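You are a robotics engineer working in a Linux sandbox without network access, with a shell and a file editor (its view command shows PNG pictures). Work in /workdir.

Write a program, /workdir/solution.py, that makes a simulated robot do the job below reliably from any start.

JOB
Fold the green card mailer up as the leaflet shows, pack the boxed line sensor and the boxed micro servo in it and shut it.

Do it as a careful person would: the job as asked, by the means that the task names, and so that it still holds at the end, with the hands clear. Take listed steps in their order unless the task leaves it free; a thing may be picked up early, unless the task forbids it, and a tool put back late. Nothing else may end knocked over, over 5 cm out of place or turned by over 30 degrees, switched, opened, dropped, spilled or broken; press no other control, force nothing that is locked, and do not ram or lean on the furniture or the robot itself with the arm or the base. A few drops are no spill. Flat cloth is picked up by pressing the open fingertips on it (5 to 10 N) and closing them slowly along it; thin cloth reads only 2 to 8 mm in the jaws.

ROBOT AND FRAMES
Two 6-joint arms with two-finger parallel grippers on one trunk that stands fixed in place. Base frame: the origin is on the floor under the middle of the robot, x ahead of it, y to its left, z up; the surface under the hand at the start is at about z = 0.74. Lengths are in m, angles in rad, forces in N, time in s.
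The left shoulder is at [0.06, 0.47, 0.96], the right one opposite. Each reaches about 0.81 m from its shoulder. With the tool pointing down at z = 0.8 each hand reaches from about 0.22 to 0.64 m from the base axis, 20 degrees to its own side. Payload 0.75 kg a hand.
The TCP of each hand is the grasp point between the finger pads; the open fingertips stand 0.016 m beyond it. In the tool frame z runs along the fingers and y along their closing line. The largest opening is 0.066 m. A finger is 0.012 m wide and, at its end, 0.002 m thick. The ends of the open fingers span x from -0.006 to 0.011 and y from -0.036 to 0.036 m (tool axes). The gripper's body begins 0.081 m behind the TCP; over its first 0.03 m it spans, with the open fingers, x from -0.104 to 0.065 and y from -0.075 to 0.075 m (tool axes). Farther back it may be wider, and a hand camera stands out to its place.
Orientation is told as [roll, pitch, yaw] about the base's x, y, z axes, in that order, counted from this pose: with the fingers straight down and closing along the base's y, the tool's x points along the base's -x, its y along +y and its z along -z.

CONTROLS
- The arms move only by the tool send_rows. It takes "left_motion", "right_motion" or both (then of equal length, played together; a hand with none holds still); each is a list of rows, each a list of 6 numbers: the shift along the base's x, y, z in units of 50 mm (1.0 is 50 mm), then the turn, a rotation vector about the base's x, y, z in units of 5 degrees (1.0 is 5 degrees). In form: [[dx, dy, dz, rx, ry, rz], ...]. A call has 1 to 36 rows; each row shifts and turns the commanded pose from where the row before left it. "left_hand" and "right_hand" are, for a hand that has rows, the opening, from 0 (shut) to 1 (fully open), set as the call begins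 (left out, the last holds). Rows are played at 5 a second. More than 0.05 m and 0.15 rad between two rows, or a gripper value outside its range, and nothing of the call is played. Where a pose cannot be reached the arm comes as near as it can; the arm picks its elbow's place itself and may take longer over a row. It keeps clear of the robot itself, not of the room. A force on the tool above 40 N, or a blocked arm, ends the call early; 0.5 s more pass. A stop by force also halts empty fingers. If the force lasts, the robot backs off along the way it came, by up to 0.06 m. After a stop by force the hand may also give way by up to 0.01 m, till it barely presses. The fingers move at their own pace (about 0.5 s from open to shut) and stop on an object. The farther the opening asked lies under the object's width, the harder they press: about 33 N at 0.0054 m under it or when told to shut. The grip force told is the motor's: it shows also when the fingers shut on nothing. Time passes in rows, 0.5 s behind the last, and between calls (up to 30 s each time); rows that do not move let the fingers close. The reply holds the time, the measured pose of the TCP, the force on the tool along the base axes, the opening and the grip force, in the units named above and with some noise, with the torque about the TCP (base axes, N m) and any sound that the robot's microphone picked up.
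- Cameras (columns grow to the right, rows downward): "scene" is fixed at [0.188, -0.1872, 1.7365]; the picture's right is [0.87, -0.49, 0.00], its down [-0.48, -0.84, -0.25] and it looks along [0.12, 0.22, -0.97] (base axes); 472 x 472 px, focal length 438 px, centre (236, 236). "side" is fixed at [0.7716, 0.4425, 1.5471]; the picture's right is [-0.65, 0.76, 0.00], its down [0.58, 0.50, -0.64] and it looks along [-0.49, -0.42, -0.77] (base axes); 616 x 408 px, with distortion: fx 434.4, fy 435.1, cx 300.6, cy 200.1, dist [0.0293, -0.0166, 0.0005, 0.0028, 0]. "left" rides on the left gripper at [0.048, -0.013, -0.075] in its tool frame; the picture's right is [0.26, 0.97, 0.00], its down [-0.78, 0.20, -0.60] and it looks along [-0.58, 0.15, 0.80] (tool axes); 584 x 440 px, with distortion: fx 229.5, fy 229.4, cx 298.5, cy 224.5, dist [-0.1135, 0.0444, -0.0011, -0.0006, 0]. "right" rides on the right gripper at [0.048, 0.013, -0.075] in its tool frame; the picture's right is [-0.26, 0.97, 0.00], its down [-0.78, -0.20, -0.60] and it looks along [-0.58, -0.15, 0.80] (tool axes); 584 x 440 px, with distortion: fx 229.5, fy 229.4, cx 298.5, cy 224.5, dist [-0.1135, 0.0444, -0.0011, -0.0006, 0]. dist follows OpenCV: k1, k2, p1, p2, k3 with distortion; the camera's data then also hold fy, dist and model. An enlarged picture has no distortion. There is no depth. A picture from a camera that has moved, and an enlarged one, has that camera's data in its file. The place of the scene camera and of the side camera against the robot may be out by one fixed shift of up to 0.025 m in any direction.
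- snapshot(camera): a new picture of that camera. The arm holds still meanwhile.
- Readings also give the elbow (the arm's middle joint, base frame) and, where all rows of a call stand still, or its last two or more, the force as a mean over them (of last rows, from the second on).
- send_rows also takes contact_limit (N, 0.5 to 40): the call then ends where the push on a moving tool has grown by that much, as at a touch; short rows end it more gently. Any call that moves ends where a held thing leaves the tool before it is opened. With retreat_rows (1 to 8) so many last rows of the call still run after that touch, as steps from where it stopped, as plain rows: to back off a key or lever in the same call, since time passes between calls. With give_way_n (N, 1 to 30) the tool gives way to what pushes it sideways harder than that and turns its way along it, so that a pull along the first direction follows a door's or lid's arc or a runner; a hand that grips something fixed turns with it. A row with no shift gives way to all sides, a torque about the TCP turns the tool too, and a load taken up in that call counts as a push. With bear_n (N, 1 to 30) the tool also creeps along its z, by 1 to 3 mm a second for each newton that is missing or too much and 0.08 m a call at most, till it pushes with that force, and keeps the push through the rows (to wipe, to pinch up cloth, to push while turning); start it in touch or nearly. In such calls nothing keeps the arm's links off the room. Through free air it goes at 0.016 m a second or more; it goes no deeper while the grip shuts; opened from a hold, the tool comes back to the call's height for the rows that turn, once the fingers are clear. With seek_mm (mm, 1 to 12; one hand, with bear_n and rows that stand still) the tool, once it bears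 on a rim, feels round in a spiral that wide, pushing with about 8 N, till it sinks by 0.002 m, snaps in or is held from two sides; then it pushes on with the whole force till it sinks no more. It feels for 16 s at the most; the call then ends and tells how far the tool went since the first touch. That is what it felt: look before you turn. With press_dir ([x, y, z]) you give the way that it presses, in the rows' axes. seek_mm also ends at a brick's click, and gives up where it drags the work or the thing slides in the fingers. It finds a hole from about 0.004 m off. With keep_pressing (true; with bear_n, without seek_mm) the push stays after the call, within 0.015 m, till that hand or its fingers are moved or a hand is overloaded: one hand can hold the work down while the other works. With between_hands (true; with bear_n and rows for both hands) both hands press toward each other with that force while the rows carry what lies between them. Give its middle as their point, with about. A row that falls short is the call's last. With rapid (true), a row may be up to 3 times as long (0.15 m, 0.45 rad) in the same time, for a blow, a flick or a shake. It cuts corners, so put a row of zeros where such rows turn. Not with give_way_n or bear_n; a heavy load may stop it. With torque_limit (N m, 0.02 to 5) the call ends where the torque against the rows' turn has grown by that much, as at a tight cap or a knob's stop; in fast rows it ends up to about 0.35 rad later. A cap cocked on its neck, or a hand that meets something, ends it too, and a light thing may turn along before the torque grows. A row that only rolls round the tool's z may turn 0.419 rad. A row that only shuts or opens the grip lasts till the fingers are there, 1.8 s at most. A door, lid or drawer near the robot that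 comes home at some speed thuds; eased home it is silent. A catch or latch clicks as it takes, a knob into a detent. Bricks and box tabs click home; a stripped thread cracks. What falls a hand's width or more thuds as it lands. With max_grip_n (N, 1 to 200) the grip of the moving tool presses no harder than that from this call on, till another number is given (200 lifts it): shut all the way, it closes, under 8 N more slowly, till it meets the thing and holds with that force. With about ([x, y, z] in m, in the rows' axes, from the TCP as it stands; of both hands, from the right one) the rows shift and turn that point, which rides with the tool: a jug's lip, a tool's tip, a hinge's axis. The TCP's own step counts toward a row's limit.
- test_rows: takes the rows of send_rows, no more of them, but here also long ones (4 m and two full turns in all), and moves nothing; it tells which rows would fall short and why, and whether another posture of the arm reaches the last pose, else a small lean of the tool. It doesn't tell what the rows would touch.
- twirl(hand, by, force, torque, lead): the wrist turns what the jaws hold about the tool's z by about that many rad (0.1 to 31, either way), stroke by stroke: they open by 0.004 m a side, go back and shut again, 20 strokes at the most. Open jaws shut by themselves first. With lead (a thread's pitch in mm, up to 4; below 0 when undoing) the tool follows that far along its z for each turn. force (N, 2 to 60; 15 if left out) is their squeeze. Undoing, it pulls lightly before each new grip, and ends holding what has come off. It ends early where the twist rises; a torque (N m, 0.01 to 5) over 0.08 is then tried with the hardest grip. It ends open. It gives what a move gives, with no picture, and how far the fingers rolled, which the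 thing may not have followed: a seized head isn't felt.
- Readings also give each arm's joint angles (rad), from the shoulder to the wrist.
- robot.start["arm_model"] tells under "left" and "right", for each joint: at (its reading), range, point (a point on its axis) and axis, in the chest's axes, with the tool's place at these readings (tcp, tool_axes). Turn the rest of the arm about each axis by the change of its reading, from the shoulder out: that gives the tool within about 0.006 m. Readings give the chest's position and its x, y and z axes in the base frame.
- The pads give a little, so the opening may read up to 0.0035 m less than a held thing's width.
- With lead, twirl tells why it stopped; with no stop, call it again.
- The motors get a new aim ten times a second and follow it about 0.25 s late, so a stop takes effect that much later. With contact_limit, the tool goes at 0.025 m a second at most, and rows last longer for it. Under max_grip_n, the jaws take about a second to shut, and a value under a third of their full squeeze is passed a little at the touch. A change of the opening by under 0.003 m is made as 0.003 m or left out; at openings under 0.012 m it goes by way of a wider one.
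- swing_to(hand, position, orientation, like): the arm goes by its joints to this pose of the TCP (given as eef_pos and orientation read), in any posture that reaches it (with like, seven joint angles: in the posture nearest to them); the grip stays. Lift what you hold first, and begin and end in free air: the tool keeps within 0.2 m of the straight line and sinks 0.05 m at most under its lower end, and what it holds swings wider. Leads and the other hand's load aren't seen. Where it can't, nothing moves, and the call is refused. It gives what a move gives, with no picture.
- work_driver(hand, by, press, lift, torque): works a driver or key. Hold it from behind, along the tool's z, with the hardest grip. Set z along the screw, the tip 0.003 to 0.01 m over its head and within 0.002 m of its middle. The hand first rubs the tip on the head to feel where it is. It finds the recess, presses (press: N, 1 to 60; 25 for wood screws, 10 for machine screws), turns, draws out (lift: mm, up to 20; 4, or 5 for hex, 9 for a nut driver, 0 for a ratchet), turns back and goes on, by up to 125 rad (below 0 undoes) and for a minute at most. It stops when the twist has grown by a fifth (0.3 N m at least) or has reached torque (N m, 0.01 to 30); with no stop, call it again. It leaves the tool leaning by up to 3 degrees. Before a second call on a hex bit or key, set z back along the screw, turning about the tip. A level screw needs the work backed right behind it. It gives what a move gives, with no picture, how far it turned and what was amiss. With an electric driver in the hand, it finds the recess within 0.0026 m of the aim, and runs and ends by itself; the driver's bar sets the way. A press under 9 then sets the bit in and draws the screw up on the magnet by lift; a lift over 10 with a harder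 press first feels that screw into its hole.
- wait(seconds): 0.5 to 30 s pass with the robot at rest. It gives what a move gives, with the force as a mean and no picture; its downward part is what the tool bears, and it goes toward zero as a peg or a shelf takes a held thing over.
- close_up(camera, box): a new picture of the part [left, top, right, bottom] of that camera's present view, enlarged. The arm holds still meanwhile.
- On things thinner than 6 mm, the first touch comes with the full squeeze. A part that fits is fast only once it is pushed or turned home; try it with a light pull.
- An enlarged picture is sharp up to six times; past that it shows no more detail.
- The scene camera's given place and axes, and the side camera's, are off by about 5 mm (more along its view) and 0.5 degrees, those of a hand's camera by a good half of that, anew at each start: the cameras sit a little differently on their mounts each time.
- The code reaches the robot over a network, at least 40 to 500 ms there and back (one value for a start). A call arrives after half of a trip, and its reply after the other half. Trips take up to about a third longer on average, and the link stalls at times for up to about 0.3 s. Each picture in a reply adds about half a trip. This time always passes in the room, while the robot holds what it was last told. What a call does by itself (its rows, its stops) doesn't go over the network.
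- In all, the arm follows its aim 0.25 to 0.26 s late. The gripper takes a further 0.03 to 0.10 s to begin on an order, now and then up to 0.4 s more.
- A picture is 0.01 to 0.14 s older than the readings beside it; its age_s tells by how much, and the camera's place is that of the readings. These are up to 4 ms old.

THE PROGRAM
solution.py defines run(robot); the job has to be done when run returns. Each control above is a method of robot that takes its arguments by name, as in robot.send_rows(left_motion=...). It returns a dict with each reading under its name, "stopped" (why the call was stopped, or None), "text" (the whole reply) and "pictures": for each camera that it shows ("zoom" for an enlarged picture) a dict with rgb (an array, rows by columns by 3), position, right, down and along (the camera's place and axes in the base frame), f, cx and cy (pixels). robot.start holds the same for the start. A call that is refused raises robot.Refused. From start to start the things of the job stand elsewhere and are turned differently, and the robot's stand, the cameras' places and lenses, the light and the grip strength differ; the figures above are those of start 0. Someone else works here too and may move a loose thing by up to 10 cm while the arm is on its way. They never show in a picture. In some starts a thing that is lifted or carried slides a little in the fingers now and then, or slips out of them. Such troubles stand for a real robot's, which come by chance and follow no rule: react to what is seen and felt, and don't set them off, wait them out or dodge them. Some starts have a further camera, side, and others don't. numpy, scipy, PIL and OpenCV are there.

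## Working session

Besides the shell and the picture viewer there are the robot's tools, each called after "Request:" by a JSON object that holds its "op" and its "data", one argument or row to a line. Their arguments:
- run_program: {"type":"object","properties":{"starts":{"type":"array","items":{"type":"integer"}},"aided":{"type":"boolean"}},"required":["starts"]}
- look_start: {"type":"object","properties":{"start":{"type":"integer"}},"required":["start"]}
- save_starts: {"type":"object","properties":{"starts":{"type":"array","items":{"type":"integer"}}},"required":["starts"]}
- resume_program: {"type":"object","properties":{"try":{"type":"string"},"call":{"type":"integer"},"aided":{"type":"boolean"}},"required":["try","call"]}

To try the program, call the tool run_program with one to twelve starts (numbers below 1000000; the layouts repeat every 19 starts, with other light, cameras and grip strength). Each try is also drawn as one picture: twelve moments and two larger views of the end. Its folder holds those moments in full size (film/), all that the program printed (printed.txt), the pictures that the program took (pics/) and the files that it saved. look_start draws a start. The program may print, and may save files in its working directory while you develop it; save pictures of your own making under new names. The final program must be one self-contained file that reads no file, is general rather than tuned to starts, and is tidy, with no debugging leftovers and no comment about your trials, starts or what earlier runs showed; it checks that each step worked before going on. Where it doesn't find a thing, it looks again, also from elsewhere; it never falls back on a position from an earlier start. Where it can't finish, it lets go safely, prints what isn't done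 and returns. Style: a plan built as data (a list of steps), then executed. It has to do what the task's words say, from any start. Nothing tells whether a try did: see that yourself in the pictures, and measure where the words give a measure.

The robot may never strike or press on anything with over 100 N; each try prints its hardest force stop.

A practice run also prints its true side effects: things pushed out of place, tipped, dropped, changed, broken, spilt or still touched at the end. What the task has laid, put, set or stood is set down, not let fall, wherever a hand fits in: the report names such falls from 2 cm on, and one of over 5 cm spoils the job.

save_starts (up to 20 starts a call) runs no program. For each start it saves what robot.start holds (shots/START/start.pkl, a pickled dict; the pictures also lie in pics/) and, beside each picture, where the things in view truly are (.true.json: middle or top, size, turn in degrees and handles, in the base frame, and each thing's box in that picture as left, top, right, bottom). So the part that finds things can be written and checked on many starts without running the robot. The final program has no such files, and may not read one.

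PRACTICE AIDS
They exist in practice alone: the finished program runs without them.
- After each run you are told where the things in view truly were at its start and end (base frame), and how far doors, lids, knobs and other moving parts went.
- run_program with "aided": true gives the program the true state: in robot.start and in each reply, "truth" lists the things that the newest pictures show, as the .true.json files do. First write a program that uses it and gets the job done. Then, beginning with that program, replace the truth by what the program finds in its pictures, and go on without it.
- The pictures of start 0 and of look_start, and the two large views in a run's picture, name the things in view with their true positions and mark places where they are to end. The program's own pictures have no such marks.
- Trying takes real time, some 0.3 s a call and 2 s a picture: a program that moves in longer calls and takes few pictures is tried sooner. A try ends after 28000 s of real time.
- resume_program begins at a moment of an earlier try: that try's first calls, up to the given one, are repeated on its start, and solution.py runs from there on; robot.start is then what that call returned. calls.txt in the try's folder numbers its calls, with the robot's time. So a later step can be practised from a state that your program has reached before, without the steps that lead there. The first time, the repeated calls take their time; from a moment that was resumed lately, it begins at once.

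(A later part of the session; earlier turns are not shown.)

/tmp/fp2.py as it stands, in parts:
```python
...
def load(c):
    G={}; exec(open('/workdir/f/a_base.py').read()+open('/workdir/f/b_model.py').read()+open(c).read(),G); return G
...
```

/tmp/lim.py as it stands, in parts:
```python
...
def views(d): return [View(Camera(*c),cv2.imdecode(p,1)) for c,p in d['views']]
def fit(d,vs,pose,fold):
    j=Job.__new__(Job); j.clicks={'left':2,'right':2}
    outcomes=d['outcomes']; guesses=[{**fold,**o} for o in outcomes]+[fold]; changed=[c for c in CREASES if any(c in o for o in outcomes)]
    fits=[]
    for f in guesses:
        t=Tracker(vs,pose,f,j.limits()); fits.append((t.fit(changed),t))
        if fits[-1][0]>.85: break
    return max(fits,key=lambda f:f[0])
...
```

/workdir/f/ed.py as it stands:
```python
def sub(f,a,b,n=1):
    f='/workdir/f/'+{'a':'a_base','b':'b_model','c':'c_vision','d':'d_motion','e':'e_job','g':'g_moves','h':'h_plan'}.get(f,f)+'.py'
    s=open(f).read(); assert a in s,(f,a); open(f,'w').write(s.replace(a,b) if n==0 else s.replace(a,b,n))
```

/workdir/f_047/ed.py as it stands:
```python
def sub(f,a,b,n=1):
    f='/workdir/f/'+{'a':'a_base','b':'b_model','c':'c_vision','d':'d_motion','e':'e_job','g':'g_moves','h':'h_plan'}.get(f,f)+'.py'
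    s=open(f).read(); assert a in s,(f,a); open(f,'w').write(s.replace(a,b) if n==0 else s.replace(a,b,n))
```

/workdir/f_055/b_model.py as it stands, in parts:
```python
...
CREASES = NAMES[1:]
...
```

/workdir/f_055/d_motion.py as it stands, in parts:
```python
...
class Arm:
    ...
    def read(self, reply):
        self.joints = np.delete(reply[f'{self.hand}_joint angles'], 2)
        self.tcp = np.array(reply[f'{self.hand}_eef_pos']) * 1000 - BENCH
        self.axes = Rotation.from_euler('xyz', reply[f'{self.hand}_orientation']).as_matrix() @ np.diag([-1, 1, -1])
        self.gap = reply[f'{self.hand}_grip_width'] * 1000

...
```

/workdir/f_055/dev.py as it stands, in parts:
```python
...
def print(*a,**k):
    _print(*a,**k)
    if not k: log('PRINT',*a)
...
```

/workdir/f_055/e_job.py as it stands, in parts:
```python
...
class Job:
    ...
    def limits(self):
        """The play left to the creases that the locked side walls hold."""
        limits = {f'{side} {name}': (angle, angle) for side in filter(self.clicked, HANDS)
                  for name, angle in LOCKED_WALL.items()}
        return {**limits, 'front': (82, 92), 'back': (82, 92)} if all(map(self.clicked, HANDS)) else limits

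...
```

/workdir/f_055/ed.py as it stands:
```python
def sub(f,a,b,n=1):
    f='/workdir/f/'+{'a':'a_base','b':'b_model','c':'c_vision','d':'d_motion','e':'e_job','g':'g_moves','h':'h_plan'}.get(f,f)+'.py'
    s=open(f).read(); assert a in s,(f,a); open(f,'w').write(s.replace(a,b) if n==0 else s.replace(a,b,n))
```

```bash
cd /workdir; cat lg.sh; cat f/dev.py; cat f/mk.sh; sed -n 245,260p f/g_moves.py
```

```text
#!/bin/bash
# lg.sh RUN_START 'from pattern' N [exclude pattern]
awk "/$2/{p=1} p" runs/$1/log.txt | grep -v -e to_lookout -e '   packed' -e "${4:-carry_tray}" | head -${3:-30} | sed -e 's/Lo9[0-9].*|/|/' -e 's/stopped in row \([0-9]*\) (\([lr]\)[a-z]* hand): the held thing.*/HT\1\2/' -e 's/stopped in row/STOP/' | cut -c1-190


# ======== development wrapper (not part of the final program)
import os, pickle, glob, sys, json, time as _time
SHORT={'front':'F','back':'B','lid':'lid','tuck':'tk'}
for _s in HANDS:
    for _a,_b in(('outer','o'),('top','t'),('inner','i'),('front ear','fe'),('back ear','be'),('wing','w')): SHORT[f'{_s} {_a}']=_s[0].upper()+_b
TRUE={'fold':{},'pose':None,'parts':{}}
def _truth(r):
    for t in r.get('truth',[]):
        n=t['name'].replace('green card mailer','').strip()
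        if 'now' in t: TRUE['fold'][n.replace(' wall top',' top').replace(' wall','').replace('lid wing','wing').replace(' flap','')]=t['now']
        elif n=='': TRUE['pose']=np.array([t['centre'][0]*1e3,t['centre'][1]*1e3,(t['yaw']+270)%360-180]); TRUE['tilt']=t['tilt']
        elif 'boxed' in n: TRUE['parts'][n]=np.array([t['centre'][0]*1e3,t['centre'][1]*1e3,t['yaw'],t['centre'][2]*1e3-740])
def _f(v,n=0): return '['+' '.join(f'{x:.{n}f}' for x in np.ravel(v))+']'
def _fold(f): return ' '.join(f'{SHORT[k]}{f[k]:.0f}' for k in CREASES if k in f and abs(f[k])>2.5)
def log(*a):
    with open('log.txt','a') as f: print(*a,file=f)
class Spy:
    def __init__(s,r): s.r=r; s.start=r.start; s.Refused=r.Refused; s.t=r.start['time_s']; _truth(r.start); s.pics=[]; s.text=''
    def __getattr__(s,n):
        def call(**k):
            r=getattr(s.r,n)(**k); _truth(r); s.t=r.get('time_s',s.t)
            if n=='close_up': s.pics=s.pics[-2:]+[r['pictures']['zoom']['rgb']]
            else: s.text+=' '.join(l for l in r['text'].split('\n') if not l.startswith(('stops so','time_s','left_','right_','left joints','right joints','chest','taken')))[:150]; s.last=r
            return r
        return call
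def _wrap(cls,name,after):
    old=getattr(cls,name)
    def new(s,*a,**k):
        try: r=old(s,*a,**k)
        except Exception as e: after(s,a,k,e); raise
        after(s,a,k,r); return r
    setattr(cls,name,new)
def _moved(rig,a,k,r):
    fr=sys._getframe(2)
    while fr.f_code.co_name in('move','approach','new','make_up'): fr=fr.f_back
    o=f'  {rig.robot.t:.0f} {fr.f_code.co_name}:{fr.f_lineno}'
    for h in a[0] if isinstance(a[0],dict) else []:
        arm=rig.arms[h]; tip=arm.pose()[0]; e=tip-tip_pose(h,arm.target())[0]
        if JOB.pose is not None: tip=np.r_[JOB.to_mailer_frame(tip)[:2],tip[2]]
        o+=f" {h[0]}{_f(tip)}e{_f(e)}F{_f(rig.robot.last[h+'_wrist_force'])}g{arm.gap:.0f}"
    if TRUE['pose'] is not None: o+=f" M{_f(TRUE['pose'])}{'/%d'%TRUE['tilt'] if TRUE['tilt'] else ''} "+_fold({k:v for k,v in TRUE['fold'].items() if abs(v-LASTF.get(k,0))>2.5})
    log(o,rig.robot.text); rig.robot.text=''
LASTF={}
def _surveyed(job,a,k,r):
    sp=job.rig.robot; o=f"{sp.t:.1f} SURVEY {_f(job.pose,1)} q{r if isinstance(r,float) else 0:.2f} {_fold(job.fold)}"
    if TRUE['pose'] is not None:
        o+=f" | dpose{_f(job.pose-TRUE['pose'],1)} "+' '.join(f'{SHORT[k]}:{v:.0f}/{job.fold[k]:.0f}' for k,v in TRUE['fold'].items() if abs(v-job.fold[k])>4)
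    log(o); LASTF.update(TRUE['fold'])
    pickle.dump({'views':[(tuple(v.camera),cv2.imencode('.png',p)[1]) for v,p in zip(job.views,sp.pics)],'true':TRUE,'before':BEFORE,'outcomes':a,'pose':job.pose,'fold':job.fold},open(f'survey_{sp.t:06.1f}.pkl','wb'))
    BEFORE.update(pose=job.pose.copy(),fold=dict(job.fold))
    if isinstance(r,Exception) and not HYBRID: return
    if HYBRID and TRUE['pose'] is not None:
        job.fold.update({k:v for k,v in TRUE['fold'].items() if abs(v-job.fold[k])>4})
def _save(job,a,k,r):
    sp=job.rig.robot
    d={k:v for k,v in job.__dict__.items() if k not in('rig','views','parts','packed','calibrate','locate','survey')}
    pickle.dump({'job':d,'parts':{p.name:v for p,v in job.parts.items()},'packed':{p.name:v for p,v in job.packed.items()},'scene':tuple(job.rig.scene),'arms':{h:a.__dict__ for h,a in job.rig.arms.items()},'true':TRUE,'shapes':job.rig.shapes,'lenses':{k:tuple(v) for k,v in job.rig.lenses.items()},'mounts':job.rig.mounts},open(f'state_{sp.t:06.1f}.pkl','wb'))
    if job.packed: log('   packed',{p.name[6:]:_f(v) for p,v in job.packed.items()})
BEFORE={}
_tl=Job.to_lookout
def _to_lookout(s,*a): TRUE['fold'].clear(); _tl(s,*a)
Job.to_lookout=_to_lookout
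_wrap(Rig,'move',_moved); _wrap(Rig,'wait',_moved); _wrap(Job,'survey',_surveyed); _wrap(Job,'check_contents',_save)
_wrap(Job,'calibrate',lambda j,a,k,r:log('CAL',_f(j.pose,1),TRUE['pose'],*[_f(x.errors*([1e3]*6+[1]*3+[1e3]*3)) for x in j.rig.arms.values()],r or ''))
_wrap(Job,'follow',lambda j,a,k,r:log('FOLLOW',_f(j.pose,1),TRUE['pose'],r or ''))
_wrap(Job,'sight_with',lambda j,a,k,r:r or log('   no sight',a))
_wrap(Job,'locate',lambda j,a,k,r:log('LOCATE',a[0].name,r if isinstance(r,Exception) else _f(r),TRUE['parts'].get(a[0].name)))
_Site=Site.__init__
def _site(s,job,hand,attempt):
    _Site(s,job,hand,attempt); st=sys._getframe(1).f_locals.get('step')
    if st:
        log('STEP',st.name,attempt)
        if STOP and STOP in st.name: raise SystemExit
Site.__init__=_site
_print=print
def print(*a,**k):
    _print(*a,**k)
    if not k: log('PRINT',*a)
_run=run; _Job=Job.__init__
def run(robot):
    global JOB
    sp=Spy(robot)
    def init(s,r):
        global JOB
        JOB=s
        if sp.t<1: return _Job(s,r)
        fs=[f for f in glob.glob(f"/workdir/runs/{RESUME}_start{os.getcwd().split('start')[1].split('_')[0]}/state_*.pkl") if abs(float(f[-10:-4])-sp.t)<4]; d=pickle.load(open(fs[0],'rb'))
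        s.rig=Rig.__new__(Rig); s.rig.robot=r; s.rig.scene=Camera(*d['scene']); s.rig.shapes=d['shapes']; s.rig.lenses={k:Camera(*v) for k,v in d['lenses'].items()}; s.rig.mounts=d['mounts']; s.rig.clicks=0; s.rig.arms={}
        for h in HANDS: s.rig.arms[h]=Arm.__new__(Arm); s.rig.arms[h].__dict__.update(d['arms'][h]); s.rig.arms[h].read(r.start); s.rig.arms[h].restart()
        s.__dict__.update(d['job']); P={p.name:p for p in(SERVO,SENSOR)}; s.parts={P[k]:v for k,v in d['parts'].items()}; s.packed={P[k]:np.array([4.,P[k].berth,0]) for k in d['packed']}; TRUE.update(d['true']); s.views=[]
        s.calibrate=lambda:None; loc=s.locate; n=[0]
        def locate(p):
            n[0]+=1
            if n[0]>2: return loc(p)
        s.locate=locate; sv=s.survey
        def survey(*a):
            sv(*a)
            if not a: s.check_contents()
        s.survey=survey
    Job.__init__=init
    try: _run(sp)
    except SystemExit: pass
    print('t',sp.t,{k:v for k,v in JOB.tries.items() if v>1})
FINE=os.path.exists('/workdir/FINE') and open('/workdir/FINE').read().split()
_note=Rig.note
def _fine(s,reply):
    r=_note(s,reply); names=[]; fr=sys._getframe(1)
    while fr: names.append(fr.f_code.co_name); fr=fr.f_back
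    Rig.ROWS_PER_CALL=36
    if FINE and any(n in names for n in FINE) and 'approach' not in names:
        o='      .'
        for h,arm in s.arms.items():
            tip=arm.pose()[0]; o+=f" {h[0]}{_f(np.r_[JOB.to_mailer_frame(tip)[:2],tip[2]])}F{_f(reply[h+'_wrist_force'])}"
        log(o,f"M{_f(TRUE['pose'])}/{TRUE['tilt']}",_fold({k:TRUE['fold'][k] for k in('back','lid','tuck') if k in TRUE['fold']}),(reply['stopped'] or '')[:18])
    return r
Rig.note=_fine

if os.path.exists('/workdir/MISPLACE'):
    _lay=lay_in_berth; _seen=set()
    def lay_in_berth(part,site):
        if part in _seen: return _lay(part,site)
        _seen.add(part); v=part.berth*SIGN[site.hand]
        u,v,yaw=(-14,v,8) if part is SENSOR else (-8,v-14,-35)
        axes=leaning(-14,0,270+yaw); site.move(60,[((u,v,30),axes)],carrying=True)
        b=site.place(((u,v,0),axes),site.hand); put_down(site.rig,site.hand,part,b.tip,b.axes)
        site.move(150, [((-12, v, 100), INTO_TRAY), ((-30, 160, 140), INTO_TRAY)])
#!/bin/bash
# f/mk.sh            -> final program;   f/mk.sh dev [HYBRID] [STOP] [RESUME run]
cd /workdir/f; cat a_base.py b_model.py c_vision.py d_motion.py e_job.py g_moves.py h_plan.py > ../solution.py
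if [ "$1" = dev ]; then cat dev.py >> ../solution.py; printf "HYBRID=${2:-0}\nSTOP='$3'\nRESUME='$4'\n" >> ../solution.py; fi
python3 -m py_compile ../solution.py && wc -l ../solution.py
        return pad((-3, v, z), leaning(-14, dv, 270 + 0.4 * dv), 1, gap)

    top_crease = on_arc(SIDE_HINGE, V, outer, WALL_HEIGHT)[0]
    _, v, z = on_arc(top_crease, V, outer + curl, by_curl(46, 36, 33, 0))[0]
    z, over, wider = by_curl(z, z, z, 70), by_curl(90, 77, 73, 69), by_curl(0, 0, 4, 16)
    gap = 48 + wider
    site.approach([((-10, 230, 170), leaning(-8, 12, 280)), inner_finger(v + 28, 130, 18, gap)], overhead, gap, 0)
    site.move(150, [inner_finger(v + 28, z, 19, gap)], [((0, -33, 14), ON_FLOOR)], trim=True, rest=1)
    site.move(50, hold=pin(0, -33, ON_FLOOR, 16))
    site.move(70, [inner_finger(v - 10, z + 3, 22, gap), inner_finger(min(108, v - 15), over + 4, 20 + wider / 4, gap),
                   inner_finger(77 - wider, over, 16 + wider / 2, gap)], rest=1)
    site.move(50, [inner_finger(60 - wider, (over + 68) / 2, 12 + wider / 2, gap)])
    site.move(50, [inner_finger(52, by_curl(68, 68, 66, 56), 7)], gap=48, rest=1)
    site.move(120, hold=[((0, -33, 8), ON_FLOOR), ((-12, -42, 80), ON_FLOOR), ((-15, -100, 140), ON_FLOOR)])
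    site.move(200, hold=round_the_wing[:2], by_joints=True)
    site.move(120, hold=round_the_wing[2:], trim=True, rest=1)
```

```bash
cd /workdir; ./lg.sh 055_start40 'STEP crease the tuck' 70 | cut -c1-260
```

```text
STEP crease the tuck flap 0
  875 crease_tuck:1431 l[58 9 258]e[0 -1 0]F[-4 5 -2]g60 r[1 -112 113]e[1 -2 -2]F[-2 -2 2]g0 M[390 3 0] F86 B90 
  876 hold_ledge:1415 l[59 -2 235]e[1 -2 3]F[1 -1 2]g60 r[0 -89 81]e[0 0 -2]F[-1 -1 2]g0 M[390 3 0] F86 B90 
  878 hold_ledge:1416 r[-1 -90 74]e[-1 -0 -1]F[-2 -1 4]g0 M[390 3 0] F86 B90 
  880 hold_ledge:1417 r[6 -88 69]e[6 2 2]F[-2 -3 15]g0 M[390 3 0] F86 B90 
  881 crease_tuck:1433 l[57 -1 177]e[-1 -1 0]F[0 -0 2]g60 M[390 3 0] F86 B90 
  884 crease_tuck:1434 l[47 -3 174]e[-4 -3 -1]F[-2 0 3]g8 M[390 3 0]/1 F86 B90 lid5 tk22 Rt85 Ri96 
  888 crease_tuck:1435 l[42 -3 170]e[-3 -3 3]F[-1 3 5]g7 M[390 3 0] F86 B90 lid5 tk73 Rt85 Ri96 
  892 crease_tuck:1436 l[51 2 170]e[1 2 -4]F[-0 -0 -2]g7 M[391 3 0] F86 B90 tk38 Rt85 Ri94 HT3l
  894 crease_tuck:1437 l[16 -1 219]e[-1 -1 -2]F[1 -4 0]g24 M[391 3 0] F86 B90 tk38 Rt85 Ri94 
  896 crease_tuck:1438 l[-19 150 241]e[1 0 1]F[3 -4 -0]g24 r[1 -130 113]e[1 -0 -2]F[2 1 -4]g0 M[391 3 0] F86 B90 tk38 Rt85 Ri94 
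900.4 SURVEY [390.0 6.7 0.7] q0.78 F86 B92 tk125 | dpose[-1.0 3.7 0.7] 
STEP shut the lid 0
  906 shut_lid:1464 l[46 12 251]e[1 2 -4]F[-4 5 -2]g61 r[-1 -112 112]e[-1 -2 -3]F[-2 -2 2]g0 M[391 3 0] F86 B90 tk38 
  909 hold_ledge:1415 l[33 0 158]e[2 0 -0]F[1 -1 1]g61 r[-2 -90 81]e[-2 -1 -2]F[-3 -0 2]g0 M[391 3 0] F86 B90 tk38 
  910 hold_ledge:1416 r[-0 -88 74]e[-0 1 -1]F[-2 -1 2]g0 M[391 3 0] F86 B90 tk38 
  912 hold_ledge:1417 r[5 -88 69]e[5 1 2]F[-1 -1 14]g0 M[391 3 0] F86 B90 tk38 
  915 shut_lid:1466 l[38 4 152]e[4 4 -1]F[0 -0 1]g61 M[391 3 0] F86 B90 tk38 
  916 shut_lid:1468 l[33 4 141]e[2 4 -4]F[0 -1 2]g40 M[390 3 0] F86 B90 lid3 tk38 
  919 shut_lid:1473 l[-18 1 82]e[4 1 7]F[-3 3 11]g41 M[385 -1 4] F86 B91 lid57 tk12 Rw98 
  920 shut_lid:1475 l[-23 0 72]e[-0 -0 5]F[-3 3 10]g42 M[385 -1 4] F86 B91 lid68 tk-5 Rt90 Ri91 Rw110 
  922 shut_lid:1476 l[-29 1 86]e[9 1 9]F[4 -3 3]g41 M[385 -1 4] F86 B91 lid66 tk-44 Rt91 Ri89 Rw102 
  925 shut_lid:1477 l[-40 0 65]e[7 0 1]F[2 -2 8]g41 M[386 -1 4] F86 B91 lid89 tk-82 Rt92 Ri88 HT4l
  938 shut_lid:1478 M[385 -1 4] F86 B91 lid90 tk-82 Rt92 Ri88 
  940 shut_lid:1479 l[-50 40 128]e[-0 -0 -2]F[2 -4 -1]g40 M[386 0 3] F86 B91 lid55 tk-48 Rt92 Ri88 
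  943 shut_lid:1480 r[1 -128 113]e[1 2 -2]F[1 2 -2]g0 M[386 -1 3] F86 B91 lid55 tk-48 Rt92 Ri88 
946.5 SURVEY [385.0 3.0 3.4] q0.83 F86 B92 lid54 tk121 | dpose[-1.0 4.0 0.4] Rt:92/84 Ri:88/95
STEP shut the lid 1
  953 shut_lid:1464 l[44 10 252]e[-1 -1 -3]F[-4 5 -2]g61 r[-1 -110 111]e[-1 -1 -4]F[-2 -3 2]g0 M[386 -1 3] F86 B91 lid55 tk-48 
  957 hold_ledge:1415 l[-25 0 78]e[3 1 0]F[2 -1 2]g61 r[-2 -90 80]e[-2 -0 -3]F[-2 -2 2]g0 M[383 0 4]/1 F86 B91 lid85 tk-40 
  958 hold_ledge:1416 r[-0 -89 75]e[-0 0 -0]F[-2 -2 2]g0 M[383 0 4]/1 F86 B91 lid85 tk-40 
  960 hold_ledge:1417 r[3 -87 69]e[2 3 2]F[-1 0 15]g0 M[382 0 5] F86 B91 lid85 tk-40 
  963 shut_lid:1466 l[-12 5 76]e[7 6 0]F[-4 3 2]g61 M[377 1 7] F86 B91 lid83 tk-40 
  964 shut_lid:1468 l[-14 7 86]e[0 7 -8]F[0 1 -2]g40 M[377 1 7] F86 B91 lid75 tk-40 
  968 shut_lid:1473 l[-23 -0 75]e[-1 -0 0]F[-1 2 6]g40 M[377 1 7] F86 B91 lid90 tk-44 
  969 shut_lid:1475 l[-22 -3 74]e[0 -3 7]F[-3 4 14]g39 M[377 1 7] F84 B91 lid91 tk-44 
  971 shut_lid:1476 l[-37 2 73]e[1 2 -4]F[4 -3 -1]g40 M[377 1 7] F84 B91 lid87 tk-46 
  972 shut_lid:1477 l[-43 4 63]e[4 5 -1]F[1 2 11]g40 M[372 3 10] F84 B91 lid91 tk-48 
  985 shut_lid:1478 M[372 3 10] F84 B91 lid92 tk-51 
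  988 shut_lid:1479 l[-50 39 129]e[-0 -1 -1]F[3 -4 -1]g40 M[372 3 10] F84 B91 lid66 tk-39 
  990 shut_lid:1480 r[2 -129 116]e[2 1 1]F[3 1 -4]g0 M[372 3 10] F84 B91 lid66 tk-39 
993.6 SURVEY [363.4 11.4 12.6] q0.86 F84 B92 lid55 tk125 | dpose[-0.6 3.4 0.6] Rt:92/84 Ri:88/95 tk:-39/125
1010.2 SURVEY [439.2 -8.8 5.3] q0.82 F84 B92 lid53 tk125 | dpose[-0.8 4.2 0.3] Rt:92/84 Ri:88/95 tk:-42/125
1026.9 SURVEY [486.0 7.1 5.4] q0.85 F84 B92 lid54 tk125 | dpose[0.0 5.1 0.4] Rt:92/84 tk:-39/125 Ri:88/95
1044.7 SURVEY [536.2 -0.1 6.6] q0.79 F83 B92 lid40 tk113 | dpose[0.2 4.9 0.6] Rt:92/84 tk:-40/113 Ri:88/95
1066.4 SURVEY [582.3 18.5 -0.3] q0.74 F84 B92 lid39 tk113 | dpose[2.3 4.5 0.7] tk:-40/113 Rt:92/84 Ri:88/95
1086.3 SURVEY [388.2 -1.8 -1.2] q0.87 F84 B85 lid53 tk125 | dpose[-0.8 4.2 0.8] Rw:93/87 Rt:89/84 Ri:90/95
STEP shut the lid 2
  1092 shut_lid:1464 r[45 -9 255]e[0 1 -0]F[-5 -4 -1]g61 l[-1 112 110]e[-1 2 -5]F[-2 2 2]g0 M[389 -6 -2] F83 B84 lid56 tk-49 
  1095 hold_ledge:1415 r[-12 1 91]e[3 1 1]F[1 -1 2]g61 l[0 92 80]e[0 3 -3]F[-3 2 2]g0 M[387 -5 -2] F84 B84 lid84 
  1096 hold_ledge:1416 l[0 90 74]e[0 0 -1]F[-1 1 2]g0 M[387 -5 -2] F84 B84 lid84 
  1098 hold_ledge:1417 l[5 88 68]e[5 -1 1]F[-3 3 14]g0 M[387 -5 -2] F84 B84 lid84 
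  1101 shut_lid:1466 r[-10 -5 76]e[9 -5 0]F[-3 -3 2]g61 M[381 -8 -5] F84 B91 lid82 
  1102 shut_lid:1468 r[-10 -4 94]e[0 -4 -8]F[-0 1 -2]g40 M[381 -8 -5] F84 B91 lid69 
  1106 shut_lid:1473 r[-21 -2 73]e[1 -2 -2]F[-1 -1 6]g40 M[381 -8 -5] F84 B91 lid91 tk-44 
  1107 shut_lid:1475 r[-20 -0 72]e[2 -0 5]F[-2 -4 13]g39 M[381 -8 -5] F84 B91 lid92 tk-48 
  1109 shut_lid:1476 r[-37 -3 72]e[0 -3 -5]F[3 2 -1]g40 M[381 -8 -5] F84 B91 lid87 tk-48 
  1110 shut_lid:1477 r[-44 -4 62]e[2 -4 -1]F[0 -2 8]g40 M[374 -10 -8] F84 B91 lid92 tk-49 
  1123 shut_lid:1478 M[374 -10 -8] F84 B91 lid92 tk-53 
  1126 shut_lid:1479 r[-49 -40 128]e[1 0 -2]F[3 3 -2]g40 M[361 -15 -7] F84 B91 lid62 tk-44 
  1128 shut_lid:1480 l[3 130 115]e[3 0 0]F[3 -1 -3]g0 M[361 -15 -7] F84 B91 lid62 tk-44 
1131.7 SURVEY [350.9 -14.9 -10.8] q0.78 F85 B91 lid57 tk125 | dpose[-2.1 3.1 0.2] Rt:89/84 Rw:93/85 Ri:90/95 tk:-43/125
1150.1 SURVEY [438.4 9.9 -6.2] q0.90 F84 B92 lid55 tk125 | dpose[-0.6 4.9 0.8] Rt:89/84 Rw:93/86 tk:-44/125 Ri:90/95
1167.0 SURVEY [478.8 -11.3 -3.8] q0.87 F83 B92 lid54 tk125 | dpose[-0.2 4.7 0.2] Rt:89/84 Ri:90/95 tk:-41/125
1184.7 SURVEY [529.7 -2.2 -4.4] q0.82 F83 B92 lid55 tk125 | dpose[-0.3 5.8 0.6] Rt:89/84 Ri:90/95 tk:-41/125
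1210.7 SURVEY [381.5 0.0 0.0] q0.00 F83 B92 lid55 tk125 | dpose[-197.5 -1.0 5.0] tk:-42/125 Rt:89/84 Ri:90/95
PRINT Stopping: the mailer cannot be made out in the pictures.
PRINT Not done: shut the lid; press the lid home
  1215 withdraw:958 l[-86 267 256]e[2 -1 -2]F[-3 2 -2]g66 r[-89 -268 259]e[1 1 -0]F[-2 -2 -2]g66 M[579 1 -5]  
  1217 withdraw:959 l[-86 258 261]e[3 -2 3]F[2 -1 1]g66 r[-86 -260 261]e[4 1 2]F[2 2 0]g66 M[579 1 -5]  
```

```bash
cd /workdir; cat /tmp/lim.py; cat f/margins.py; for s in 38 39 40 41 42 43 44 45 46 47 48 49; do awk '/STEP crease the tuck/{p=1} p&&/SURVEY/{print FILENAME, $0; exit}' runs/055_start$s/log.txt | cut -c1-150; done
```

```text
import sys,glob,pickle,numpy as np,cv2
src=''.join(open(f'/workdir/f/{n}.py').read() for n in('a_base','b_model','c_vision','d_motion','e_job'))
exec(src)
def views(d): return [View(Camera(*c),cv2.imdecode(p,1)) for c,p in d['views']]
def fit(d,vs,pose,fold):
    j=Job.__new__(Job); j.clicks={'left':2,'right':2}
    outcomes=d['outcomes']; guesses=[{**fold,**o} for o in outcomes]+[fold]; changed=[c for c in CREASES if any(c in o for o in outcomes)]
    fits=[]
    for f in guesses:
        t=Tracker(vs,pose,f,j.limits()); fits.append((t.fit(changed),t))
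        if fits[-1][0]>.85: break
    return max(fits,key=lambda f:f[0])
for run in sys.argv[1:]:
    fold=None
    for f in sorted(glob.glob(f'/workdir/runs/{run}/survey_*.pkl')):
        d=pickle.load(open(f,'rb')); T=d['true']['fold']
        if min(T.get(s+' top',0)+T.get(s+' inner',0) for s in HANDS)<165 and fold is None: continue
        q,t=fit(d,views(d),d['before']['pose'] if np.abs(d['before']['pose']-d['pose']).max()<12 else d['pose'],fold or d['before']['fold']); fold=t.fold
        print(run,f[-10:-4],f'q{q:.2f}',np.round(t.pose-d['true']['pose'],1),'old',np.round(d['pose']-d['true']['pose'],1),' '.join(f"{k[:6]} {T.get(k,np.nan):.0f}/{t.fold[k]:.0f}" for k in('front','back','lid','tuck','left wing','right wing')))
"""Per manoeuvre: reach margins over a grid of poses.  python3 margins.py [names]"""
import sys
want=sys.argv[1:]; sys.argv=sys.argv[:1]+['349','2','1']
src=open('/workdir/f/dry.py').read().replace("def report(before,after):","""REC={}
def report(before,after):
    for tag,qs,g,pose in LOG:
        fn=tag.split(':')[0]
        if fn in('to_lookout','drag_blank','carry_tray','pick_up','put_down','set_aside','locate','<module>') : continue
        if fn=='hold_ledge': fn='shut_lid'
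        key=CUR[0] or fn
        H=turn(Z,pose[2])
        for q in qs[-1::-4]:
            for h in HANDS:
                t,A=tip_pose(h,q[h])
                if abs(t[1])<230 and t[2]<260: REC.setdefault(key,{})[(h,*np.round(t/3),*np.round(A[:,2]*20))]=(h,(t-(*pose[:2],0))@H,H.T@A,tag)
    LOG.clear()
def report0(before,after):""")
exec(src)
def margin(rec,pose):
    H=turn(Z,pose[2]); w={}
    for h,t,A,tag in rec.values():
        t=H@t+(*pose[:2],0); A=H@A; q=joints_for(h,t,A)
        if q is None: m={'reach':-1}
        else:
            P=t+(BODY-TCP_TO_TIP)@A.T
            m={'J2':1.222-q[1],'J3':q[2]-.4,'J6':3.05-abs(q[5]),'J4':3.05-abs(q[3]),'J5':2.2-q[4],'q4':q[4]-.15,'plate':(np.maximum(P[:,0]-177,P[:,2]-93).min()-14)/200}
        for k,v in m.items():
            if v<w.get(k,(9,))[0]: w[k]=(v,tag)
    k=min(w,key=lambda k:w[k][0]); return w[k][0],k,w[k][1].split(':')[1]
for key,rec in REC.items():
    if 'right' in key or (want and not any(x in key for x in want)): continue
    near=any(x in key for x in('a wing','crease the front','back wall up'))
    xs=(325,337,349,361) if near else (365,380,395,410)
    print('==',key,len(rec))
    for x in xs:
        print(' x',x,' | '.join(' '.join('%5.2f%-5s%3s'%margin(rec,(x,y,yaw)) for yaw in(-5,5)) for y in(-20,0,20)))
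runs/055_start38/log.txt 816.6 SURVEY [384.9 1.6 0.2] q0.76 F90 B90 lid3 tk35 Lo90 Lt84 Li95 Lfe90 Lbe90 Lw91 Ro90 Rt84 Ri95 Rfe90 Rbe90 Rw95 | dpose[
runs/055_start39/log.txt 824.1 SURVEY [385.7 1.4 0.0] q0.83 F87 B92 tk38 Lo90 Lt84 Li95 Lfe90 Lbe90 Lw93 Ro90 Rt84 Ri95 Rfe90 Rbe90 Rw96 | dpose[2.7 1
runs/055_start40/log.txt 900.4 SURVEY [390.0 6.7 0.7] q0.78 F86 B92 tk125 Lo90 Lt84 Li95 Lfe90 Lbe90 Lw93 Ro90 Rt84 Ri95 Rfe90 Rbe90 Rw94 | dpose[-1.0
runs/055_start41/log.txt 847.3 SURVEY [388.9 4.1 0.1] q0.87 F88 B92 tk39 Lo90 Lt84 Li95 Lfe90 Lbe90 Lw95 Ro90 Rt84 Ri95 Rfe90 Rbe90 Rw95 | dpose[2.9 -
runs/055_start42/log.txt 766.7 SURVEY [401.3 11.2 -2.9] q0.90 F87 B90 tk40 Lo90 Lt84 Li95 Lfe90 Lbe90 Lw93 Ro90 Rt84 Ri95 Rfe90 Rbe90 Rw93 | dpose[2.3
runs/055_start43/log.txt 807.5 SURVEY [398.1 5.2 -2.3] q0.86 F88 B91 tk42 Lo90 Lt84 Li95 Lfe90 Lbe90 Lw95 Ro90 Rt84 Ri95 Rfe90 Rbe90 Rw91 | dpose[3.1 
runs/055_start44/log.txt 777.5 SURVEY [396.1 -1.8 -0.5] q0.82 F87 B90 tk125 Lo90 Lt84 Li95 Lfe90 Lbe90 Lw96 Ro90 Rt84 Ri95 Rfe90 Rbe90 Rw95 | dpose[-1
runs/055_start45/log.txt 856.2 SURVEY [401.1 17.3 -2.1] q0.67 F86 B92 lid-3 tk37 Lo90 Lt84 Li95 Lfe90 Lbe90 Lw90 Ro90 Rt84 Ri95 Rfe90 Rbe90 Rw92 | dpo
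runs/055_start46/log.txt 852.0 SURVEY [405.9 -9.7 1.6] q0.75 F87 B92 tk37 Lo90 Lt84 Li95 Lfe90 Lbe90 Lw96 Ro90 Rt84 Ri95 Rfe90 Rbe90 Rw97 | dpose[-0.1
runs/055_start47/log.txt 843.5 SURVEY [397.1 13.2 -3.8] q0.92 F89 B91 tk38 Lo90 Lt84 Li95 Lfe90 Lbe90 Lw94 Ro90 Rt84 Ri95 Rfe90 Rbe90 Rw92 | dpose[2.1
runs/055_start48/log.txt 770.9 SURVEY [392.5 1.0 -3.0] q0.75 F88 B92 tk125 Lo90 Lt84 Li95 Lfe90 Lbe90 Lw91 Ro90 Rt84 Ri95 Rfe90 Rbe90 Rw94 | dpose[0.5
runs/055_start49/log.txt 766.8 SURVEY [392.0 2.0 0.6] q0.86 F87 B92 tk41 Lo90 Lt84 Li95 Lfe90 Lbe90 Lw92 Ro90 Rt84 Ri95 Rfe90 Rbe90 Rw94 | dpose[3.0 -
```

```bash
cd /workdir/f; cat > /tmp/e1.py <<'EOF'
from ed import sub
sub('c',"'tuck': (-8, 125)","'tuck': (-8, 66)")
sub('c',"""        self.limits = {**{crease: self.RANGES[crease.split()[-1]] for crease in CREASES}, **dict(limits)}
""","""        self.limits = {**{crease: self.RANGES[crease.split()[-1]] for crease in CREASES}, **dict(limits)}
        if fold['lid'] > 70:
            self.limits['tuck'] = (88, 88)
""")
sub('h',"{'lid': 50, 'tuck': 70}","{'lid': 54, 'tuck': 60}")
EOF
PYTHONPATH=. python3 /tmp/e1.py; cd /workdir; cat > /tmp/tk.py <<'EOF'
import sys,glob,pickle,numpy as np,cv2
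exec(open('/tmp/lim.py').read().split('for run in')[0])
for run in sys.argv[1:]:
    n=0
    for f in sorted(glob.glob(f'/workdir/runs/{run}/survey_*.pkl')):
        d=pickle.load(open(f,'rb')); T=d['true']['fold']
        if not any('tuck' in o or 'lid' in o for o in d['outcomes']) : continue
        n+=1
        if n>2: break
        d['outcomes']=[{'lid':54,'tuck':60} if o=={'lid':50,'tuck':70} else o for o in d['outcomes']]
        q,t=fit(d,views(d),d['before']['pose'],d['before']['fold'])
        print(run,f[-10:-4],f'q{q:.2f}',np.round(t.pose-d['true']['pose'],1),' '.join(f"{k[:6]} {T.get(k,np.nan):.0f}/{t.fold[k]:.0f}" for k in('front','back','lid','tuck','left wing','right wing')))
EOF
python3 /tmp/tk.py 055_start{38..49}
```

```text
055_start38 0816.6 q0.76 [ 0.9 -5.4 -0.8] front nan/90 back nan/90 lid nan/3 tuck nan/35 left w 90/91 right  94/95
055_start38 0861.7 q0.78 [ 0.8 -4.8 -0.7] front nan/89 back nan/91 lid nan/89 tuck nan/88 left w 90/86 right  94/90
055_start39 0824.1 q0.83 [2.6 1.4 0. ] front nan/87 back nan/92 lid nan/-2 tuck nan/38 left w 92/93 right  95/96
055_start39 0870.6 q0.84 [ 1.6  1.7 -0.1] front nan/87 back nan/92 lid nan/88 tuck nan/88 left w 92/93 right  95/96
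055_start40 0900.4 q0.78 [-1.   3.7  0.6] front nan/86 back nan/92 lid nan/-1 tuck nan/38 left w 92/93 right  93/95
055_start40 0946.5 q0.79 [-1.   4.1  0.5] front nan/86 back nan/92 lid nan/54 tuck nan/-5 left w 92/83 right  93/88
055_start41 0847.3 q0.87 [ 2.9 -4.9 -0.9] front nan/88 back nan/92 lid nan/-1 tuck nan/39 left w 95/95 right  94/95
055_start41 0893.9 q0.86 [ 3.  -5.3 -0.9] front nan/87 back nan/92 lid nan/88 tuck nan/88 left w 95/95 right  94/95
055_start42 0766.7 q0.90 [ 2.3 -0.8 -0.9] front nan/87 back nan/90 lid nan/0 tuck nan/40 left w 93/93 right  94/93
055_start42 0822.5 q0.90 [ 2.5 -0.8  0.1] front nan/88 back nan/91 lid nan/86 tuck nan/88 left w 93/68 right  94/73
055_start43 0807.5 q0.86 [ 3.1 -2.8 -0.3] front nan/88 back nan/91 lid nan/-1 tuck nan/42 left w 94/95 right  91/91
055_start43 0852.2 q0.89 [ 2.4 -1.9 -0.4] front nan/87 back nan/91 lid nan/90 tuck nan/88 left w 94/95 right  91/91
055_start44 0777.5 q0.83 [-1.9 -1.8 -0.6] front nan/87 back nan/91 lid nan/-0 tuck nan/40 left w 96/96 right  94/95
055_start44 0819.5 q0.86 [-2.6 -1.1 -0.4] front nan/87 back nan/92 lid nan/41 tuck nan/88 left w 96/95 right  94/86
055_start45 0856.2 q0.68 [-1.9  1.3 -0.1] front nan/86 back nan/92 lid nan/-2 tuck 37/37 left w 90/90 right  93/93
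055_start45 0927.3 q0.84 [-2.9  1.1  0.3] front nan/86 back nan/92 lid nan/47 tuck -42/60 left w 89/87 right  93/91
055_start46 0852.0 q0.75 [-0.1 -1.7 -0.4] front nan/87 back nan/92 lid nan/-1 tuck nan/37 left w 95/96 right  95/97
055_start46 0914.5 q0.82 [-0.1 -1.5  0.1] front nan/87 back nan/92 lid nan/83 tuck nan/88 left w 95/89 right  95/91
055_start47 0843.5 q0.92 [ 2.1 -2.8  0.2] front nan/89 back nan/91 lid nan/0 tuck 39/38 left w 94/94 right  93/92
055_start47 0888.7 q0.93 [ 2.  -3.5  0.1] front nan/89 back nan/92 lid nan/88 tuck nan/88 left w 94/94 right  93/92
055_start48 0770.9 q0.76 [0.5 2.9 0.1] front nan/88 back nan/92 lid nan/-1 tuck nan/40 left w 90/91 right  93/94
055_start48 0815.4 q0.90 [ 0.9  3.4 -0.2] front 86/87 back 91/91 lid 10/10 tuck 33/31 left w 90/94 right  93/92
055_start49 0766.8 q0.86 [ 3.  -5.  -0.4] front nan/87 back nan/92 lid nan/-2 tuck nan/41 left w 92/92 right  95/94
055_start49 0810.6 q0.92 [ 2.6 -4.7 -0.4] front nan/87 back nan/92 lid nan/91 tuck nan/88 left w 92/92 right  95/93
```

```bash
cd /workdir; grep -h -e 'shut_lid:1468' -e 'shut_lid:1473' -e 'shut_lid:1475' -e 'shut_lid:1477' runs/055_start{38,39,41,42,43,46,47,48,49}/log.txt | sed -e 's/Lo9[0-9].*|/|/' -e 's/ [LR][a-z]*[0-9-][0-9]*//g' | cut -c1-120; ./lg.sh 055_start45 'STEP crease the tuck' 24 | grep -e SURVEY -e STEP
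```

```text
  831 shut_lid:1468 l[29 0 148]e[0 0 4]F[-1 0 5]g39 M[384 7 1] F90 B91 lid7 tk118 
  834 shut_lid:1473 l[-26 -2 75]e[-4 -2 -0]F[-3 0 5]g41 M[384 7 1] F90 B91 lid68 tk117 
  835 shut_lid:1475 l[-27 -2 68]e[-5 -2 1]F[-4 -0 4]g40 M[384 7 1] F90 B91 lid73 tk116 
  841 shut_lid:1477 l[-46 3 61]e[1 3 -2]F[0 1 9]g39 M[384 7 1] F89 B91 lid91 tk88 
  840 shut_lid:1468 l[33 -1 147]e[0 -1 1]F[-1 1 5]g40 M[383 0 0] F86 B90 lid4 tk121 
  843 shut_lid:1473 l[-26 -3 74]e[-4 -3 -1]F[-2 -0 5]g40 M[384 0 0] F86 B91 lid70 tk116 
  844 shut_lid:1475 l[-27 -3 67]e[-5 -3 -0]F[-4 1 7]g40 M[384 0 0] F86 B91 lid76 tk114 
  850 shut_lid:1477 l[-44 3 63]e[3 3 -1]F[0 1 8]g39 M[384 0 0] F86 B91 lid91 tk88 
  862 shut_lid:1468 l[30 -1 146]e[-2 -1 1]F[1 -1 5]g40 M[386 9 1] F87 B90 lid5 tk120 
  866 shut_lid:1473 l[-26 -3 75]e[-5 -3 0]F[-3 1 4]g41 M[386 10 1] F87 B91 lid68 tk118 
  867 shut_lid:1475 l[-27 -3 68]e[-5 -3 1]F[-4 1 6]g40 M[386 10 1] F87 B91 lid74 tk117 
  872 shut_lid:1477 l[-44 2 62]e[3 2 -2]F[2 -0 8]g40 M[386 10 1] F86 B91 lid91 tk88 
  794 shut_lid:1468 l[34 -1 151]e[1 -1 5]F[1 -0 6]g40 M[380 1 2] F86 B90 lid7 tk117 
  797 shut_lid:1473 l[-28 -4 76]e[-6 -5 1]F[-3 -1 5]g39 M[380 1 2] F86 B91 lid68 tk116 
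  798 shut_lid:1475 l[-29 -5 68]e[-7 -5 1]F[-4 0 5]g39 M[380 1 1] F86 B91 lid74 tk115 
  802 shut_lid:1477 l[-44 2 62]e[3 2 -1]F[0 1 8]g38 M[380 1 1] F86 B91 lid91 tk88 
  821 shut_lid:1468 l[37 -1 151]e[4 -1 5]F[-0 -0 6]g39 M[395 8 -2] F86 B90 lid5 tk117 
  824 shut_lid:1473 l[-25 -4 75]e[-4 -4 0]F[-3 1 5]g40 M[395 8 -2] F86 B91 lid68 tk117 
  826 shut_lid:1475 l[-27 -4 68]e[-5 -4 0]F[-4 0 6]g40 M[396 8 -2] F86 B91 lid74 tk115 
  831 shut_lid:1477 l[-43 3 62]e[4 3 -2]F[1 -2 6]g39 M[396 8 -2] F86 B91 lid91 tk88 
  884 shut_lid:1468 r[32 0 152]e[-1 0 6]F[0 -0 7]g39 M[385 0 -2] F86 B91 lid7 tk116 
  887 shut_lid:1473 r[-28 3 76]e[-7 3 1]F[-4 -0 5]g41 M[385 0 -2] F86 B91 lid68 tk113 
  888 shut_lid:1475 r[-29 3 67]e[-7 3 0]F[-4 -0 5]g41 M[385 0 -2] F86 B91 lid74 tk112 
  893 shut_lid:1477 r[-44 -3 61]e[3 -3 -3]F[1 -1 6]g39 M[385 0 -2] F86 B91 lid91 tk88 
  858 shut_lid:1468 l[35 -0 149]e[3 -0 4]F[-1 -0 5]g40 M[395 16 -4] F89 B90 lid4 tk121 
  861 shut_lid:1473 l[-23 -2 77]e[-1 -2 2]F[-2 -0 5]g40 M[395 16 -4] F89 B91 lid65 tk124 
  862 shut_lid:1475 l[-24 -3 67]e[-2 -2 -0]F[-1 -2 4]g40 M[395 16 -4] F89 B91 lid74 tk123 
  868 shut_lid:1477 l[-46 1 63]e[1 1 -1]F[2 0 6]g40 M[395 17 -4] F89 B91 lid91 tk88 
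  785 shut_lid:1468 l[32 1 139]e[-0 1 -6]F[2 -1 2]g40 M[392 -2 -3] F86 B91 tk40 
  788 shut_lid:1473 l[-7 6 87]e[15 5 12]F[-3 6 16]g42 M[384 -4 1] F86 B91 lid43 tk44 
  789 shut_lid:1475 l[-7 5 85]e[15 5 18]F[-6 11 20]g42 M[384 -4 1] F86 B91 lid45 tk45 
  793 shut_lid:1477 l[-11 -2 110]e[36 -4 47]F[1 6 38]g51 M[365 11 -17] F86 B91 lid13 tk66 
  855 shut_lid:1468 l[14 -2 139]e[-3 -2 4]F[-2 2 6]g40 M[385 -1 3] lid22 tk120 
  858 shut_lid:1473 l[-28 -4 75]e[-6 -4 -0]F[-4 -0 4]g40 M[385 -1 3] lid69 tk115 
  859 shut_lid:1475 l[-30 -4 67]e[-7 -4 -0]F[-3 -0 4]g40 M[385 -1 3] lid76 tk112 
  864 shut_lid:1477 l[-42 2 62]e[4 2 -2]F[2 -0 7]g40 M[385 -1 3] lid91 tk88 
  780 shut_lid:1468 l[37 1 153]e[4 1 7]F[0 0 6]g39 M[389 7 1] F86 B90 lid6 tk119 
  783 shut_lid:1473 l[-24 -2 75]e[-2 -3 0]F[-1 -2 4]g40 M[389 7 1] F86 B91 lid67 tk122 
  784 shut_lid:1475 l[-26 -3 67]e[-3 -3 -0]F[-2 0 6]g40 M[389 7 1] F86 B91 lid74 tk120 
  790 shut_lid:1477 l[-45 2 62]e[2 2 -2]F[0 -1 8]g39 M[389 7 1] F86 B91 lid91 tk88 
STEP crease the tuck flap 0
856.2 SURVEY [401.1 17.3 -2.1] q0.67 F86 B92 lid-3 tk37 | dpose[-1.9 1.3 -0.1] 
875.7 SURVEY [378.4 2.7 0.8] q0.71 F86 B92 lid-3 tk124 | dpose[-2.6 1.7 0.8] 
STEP shut the lid 0
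```

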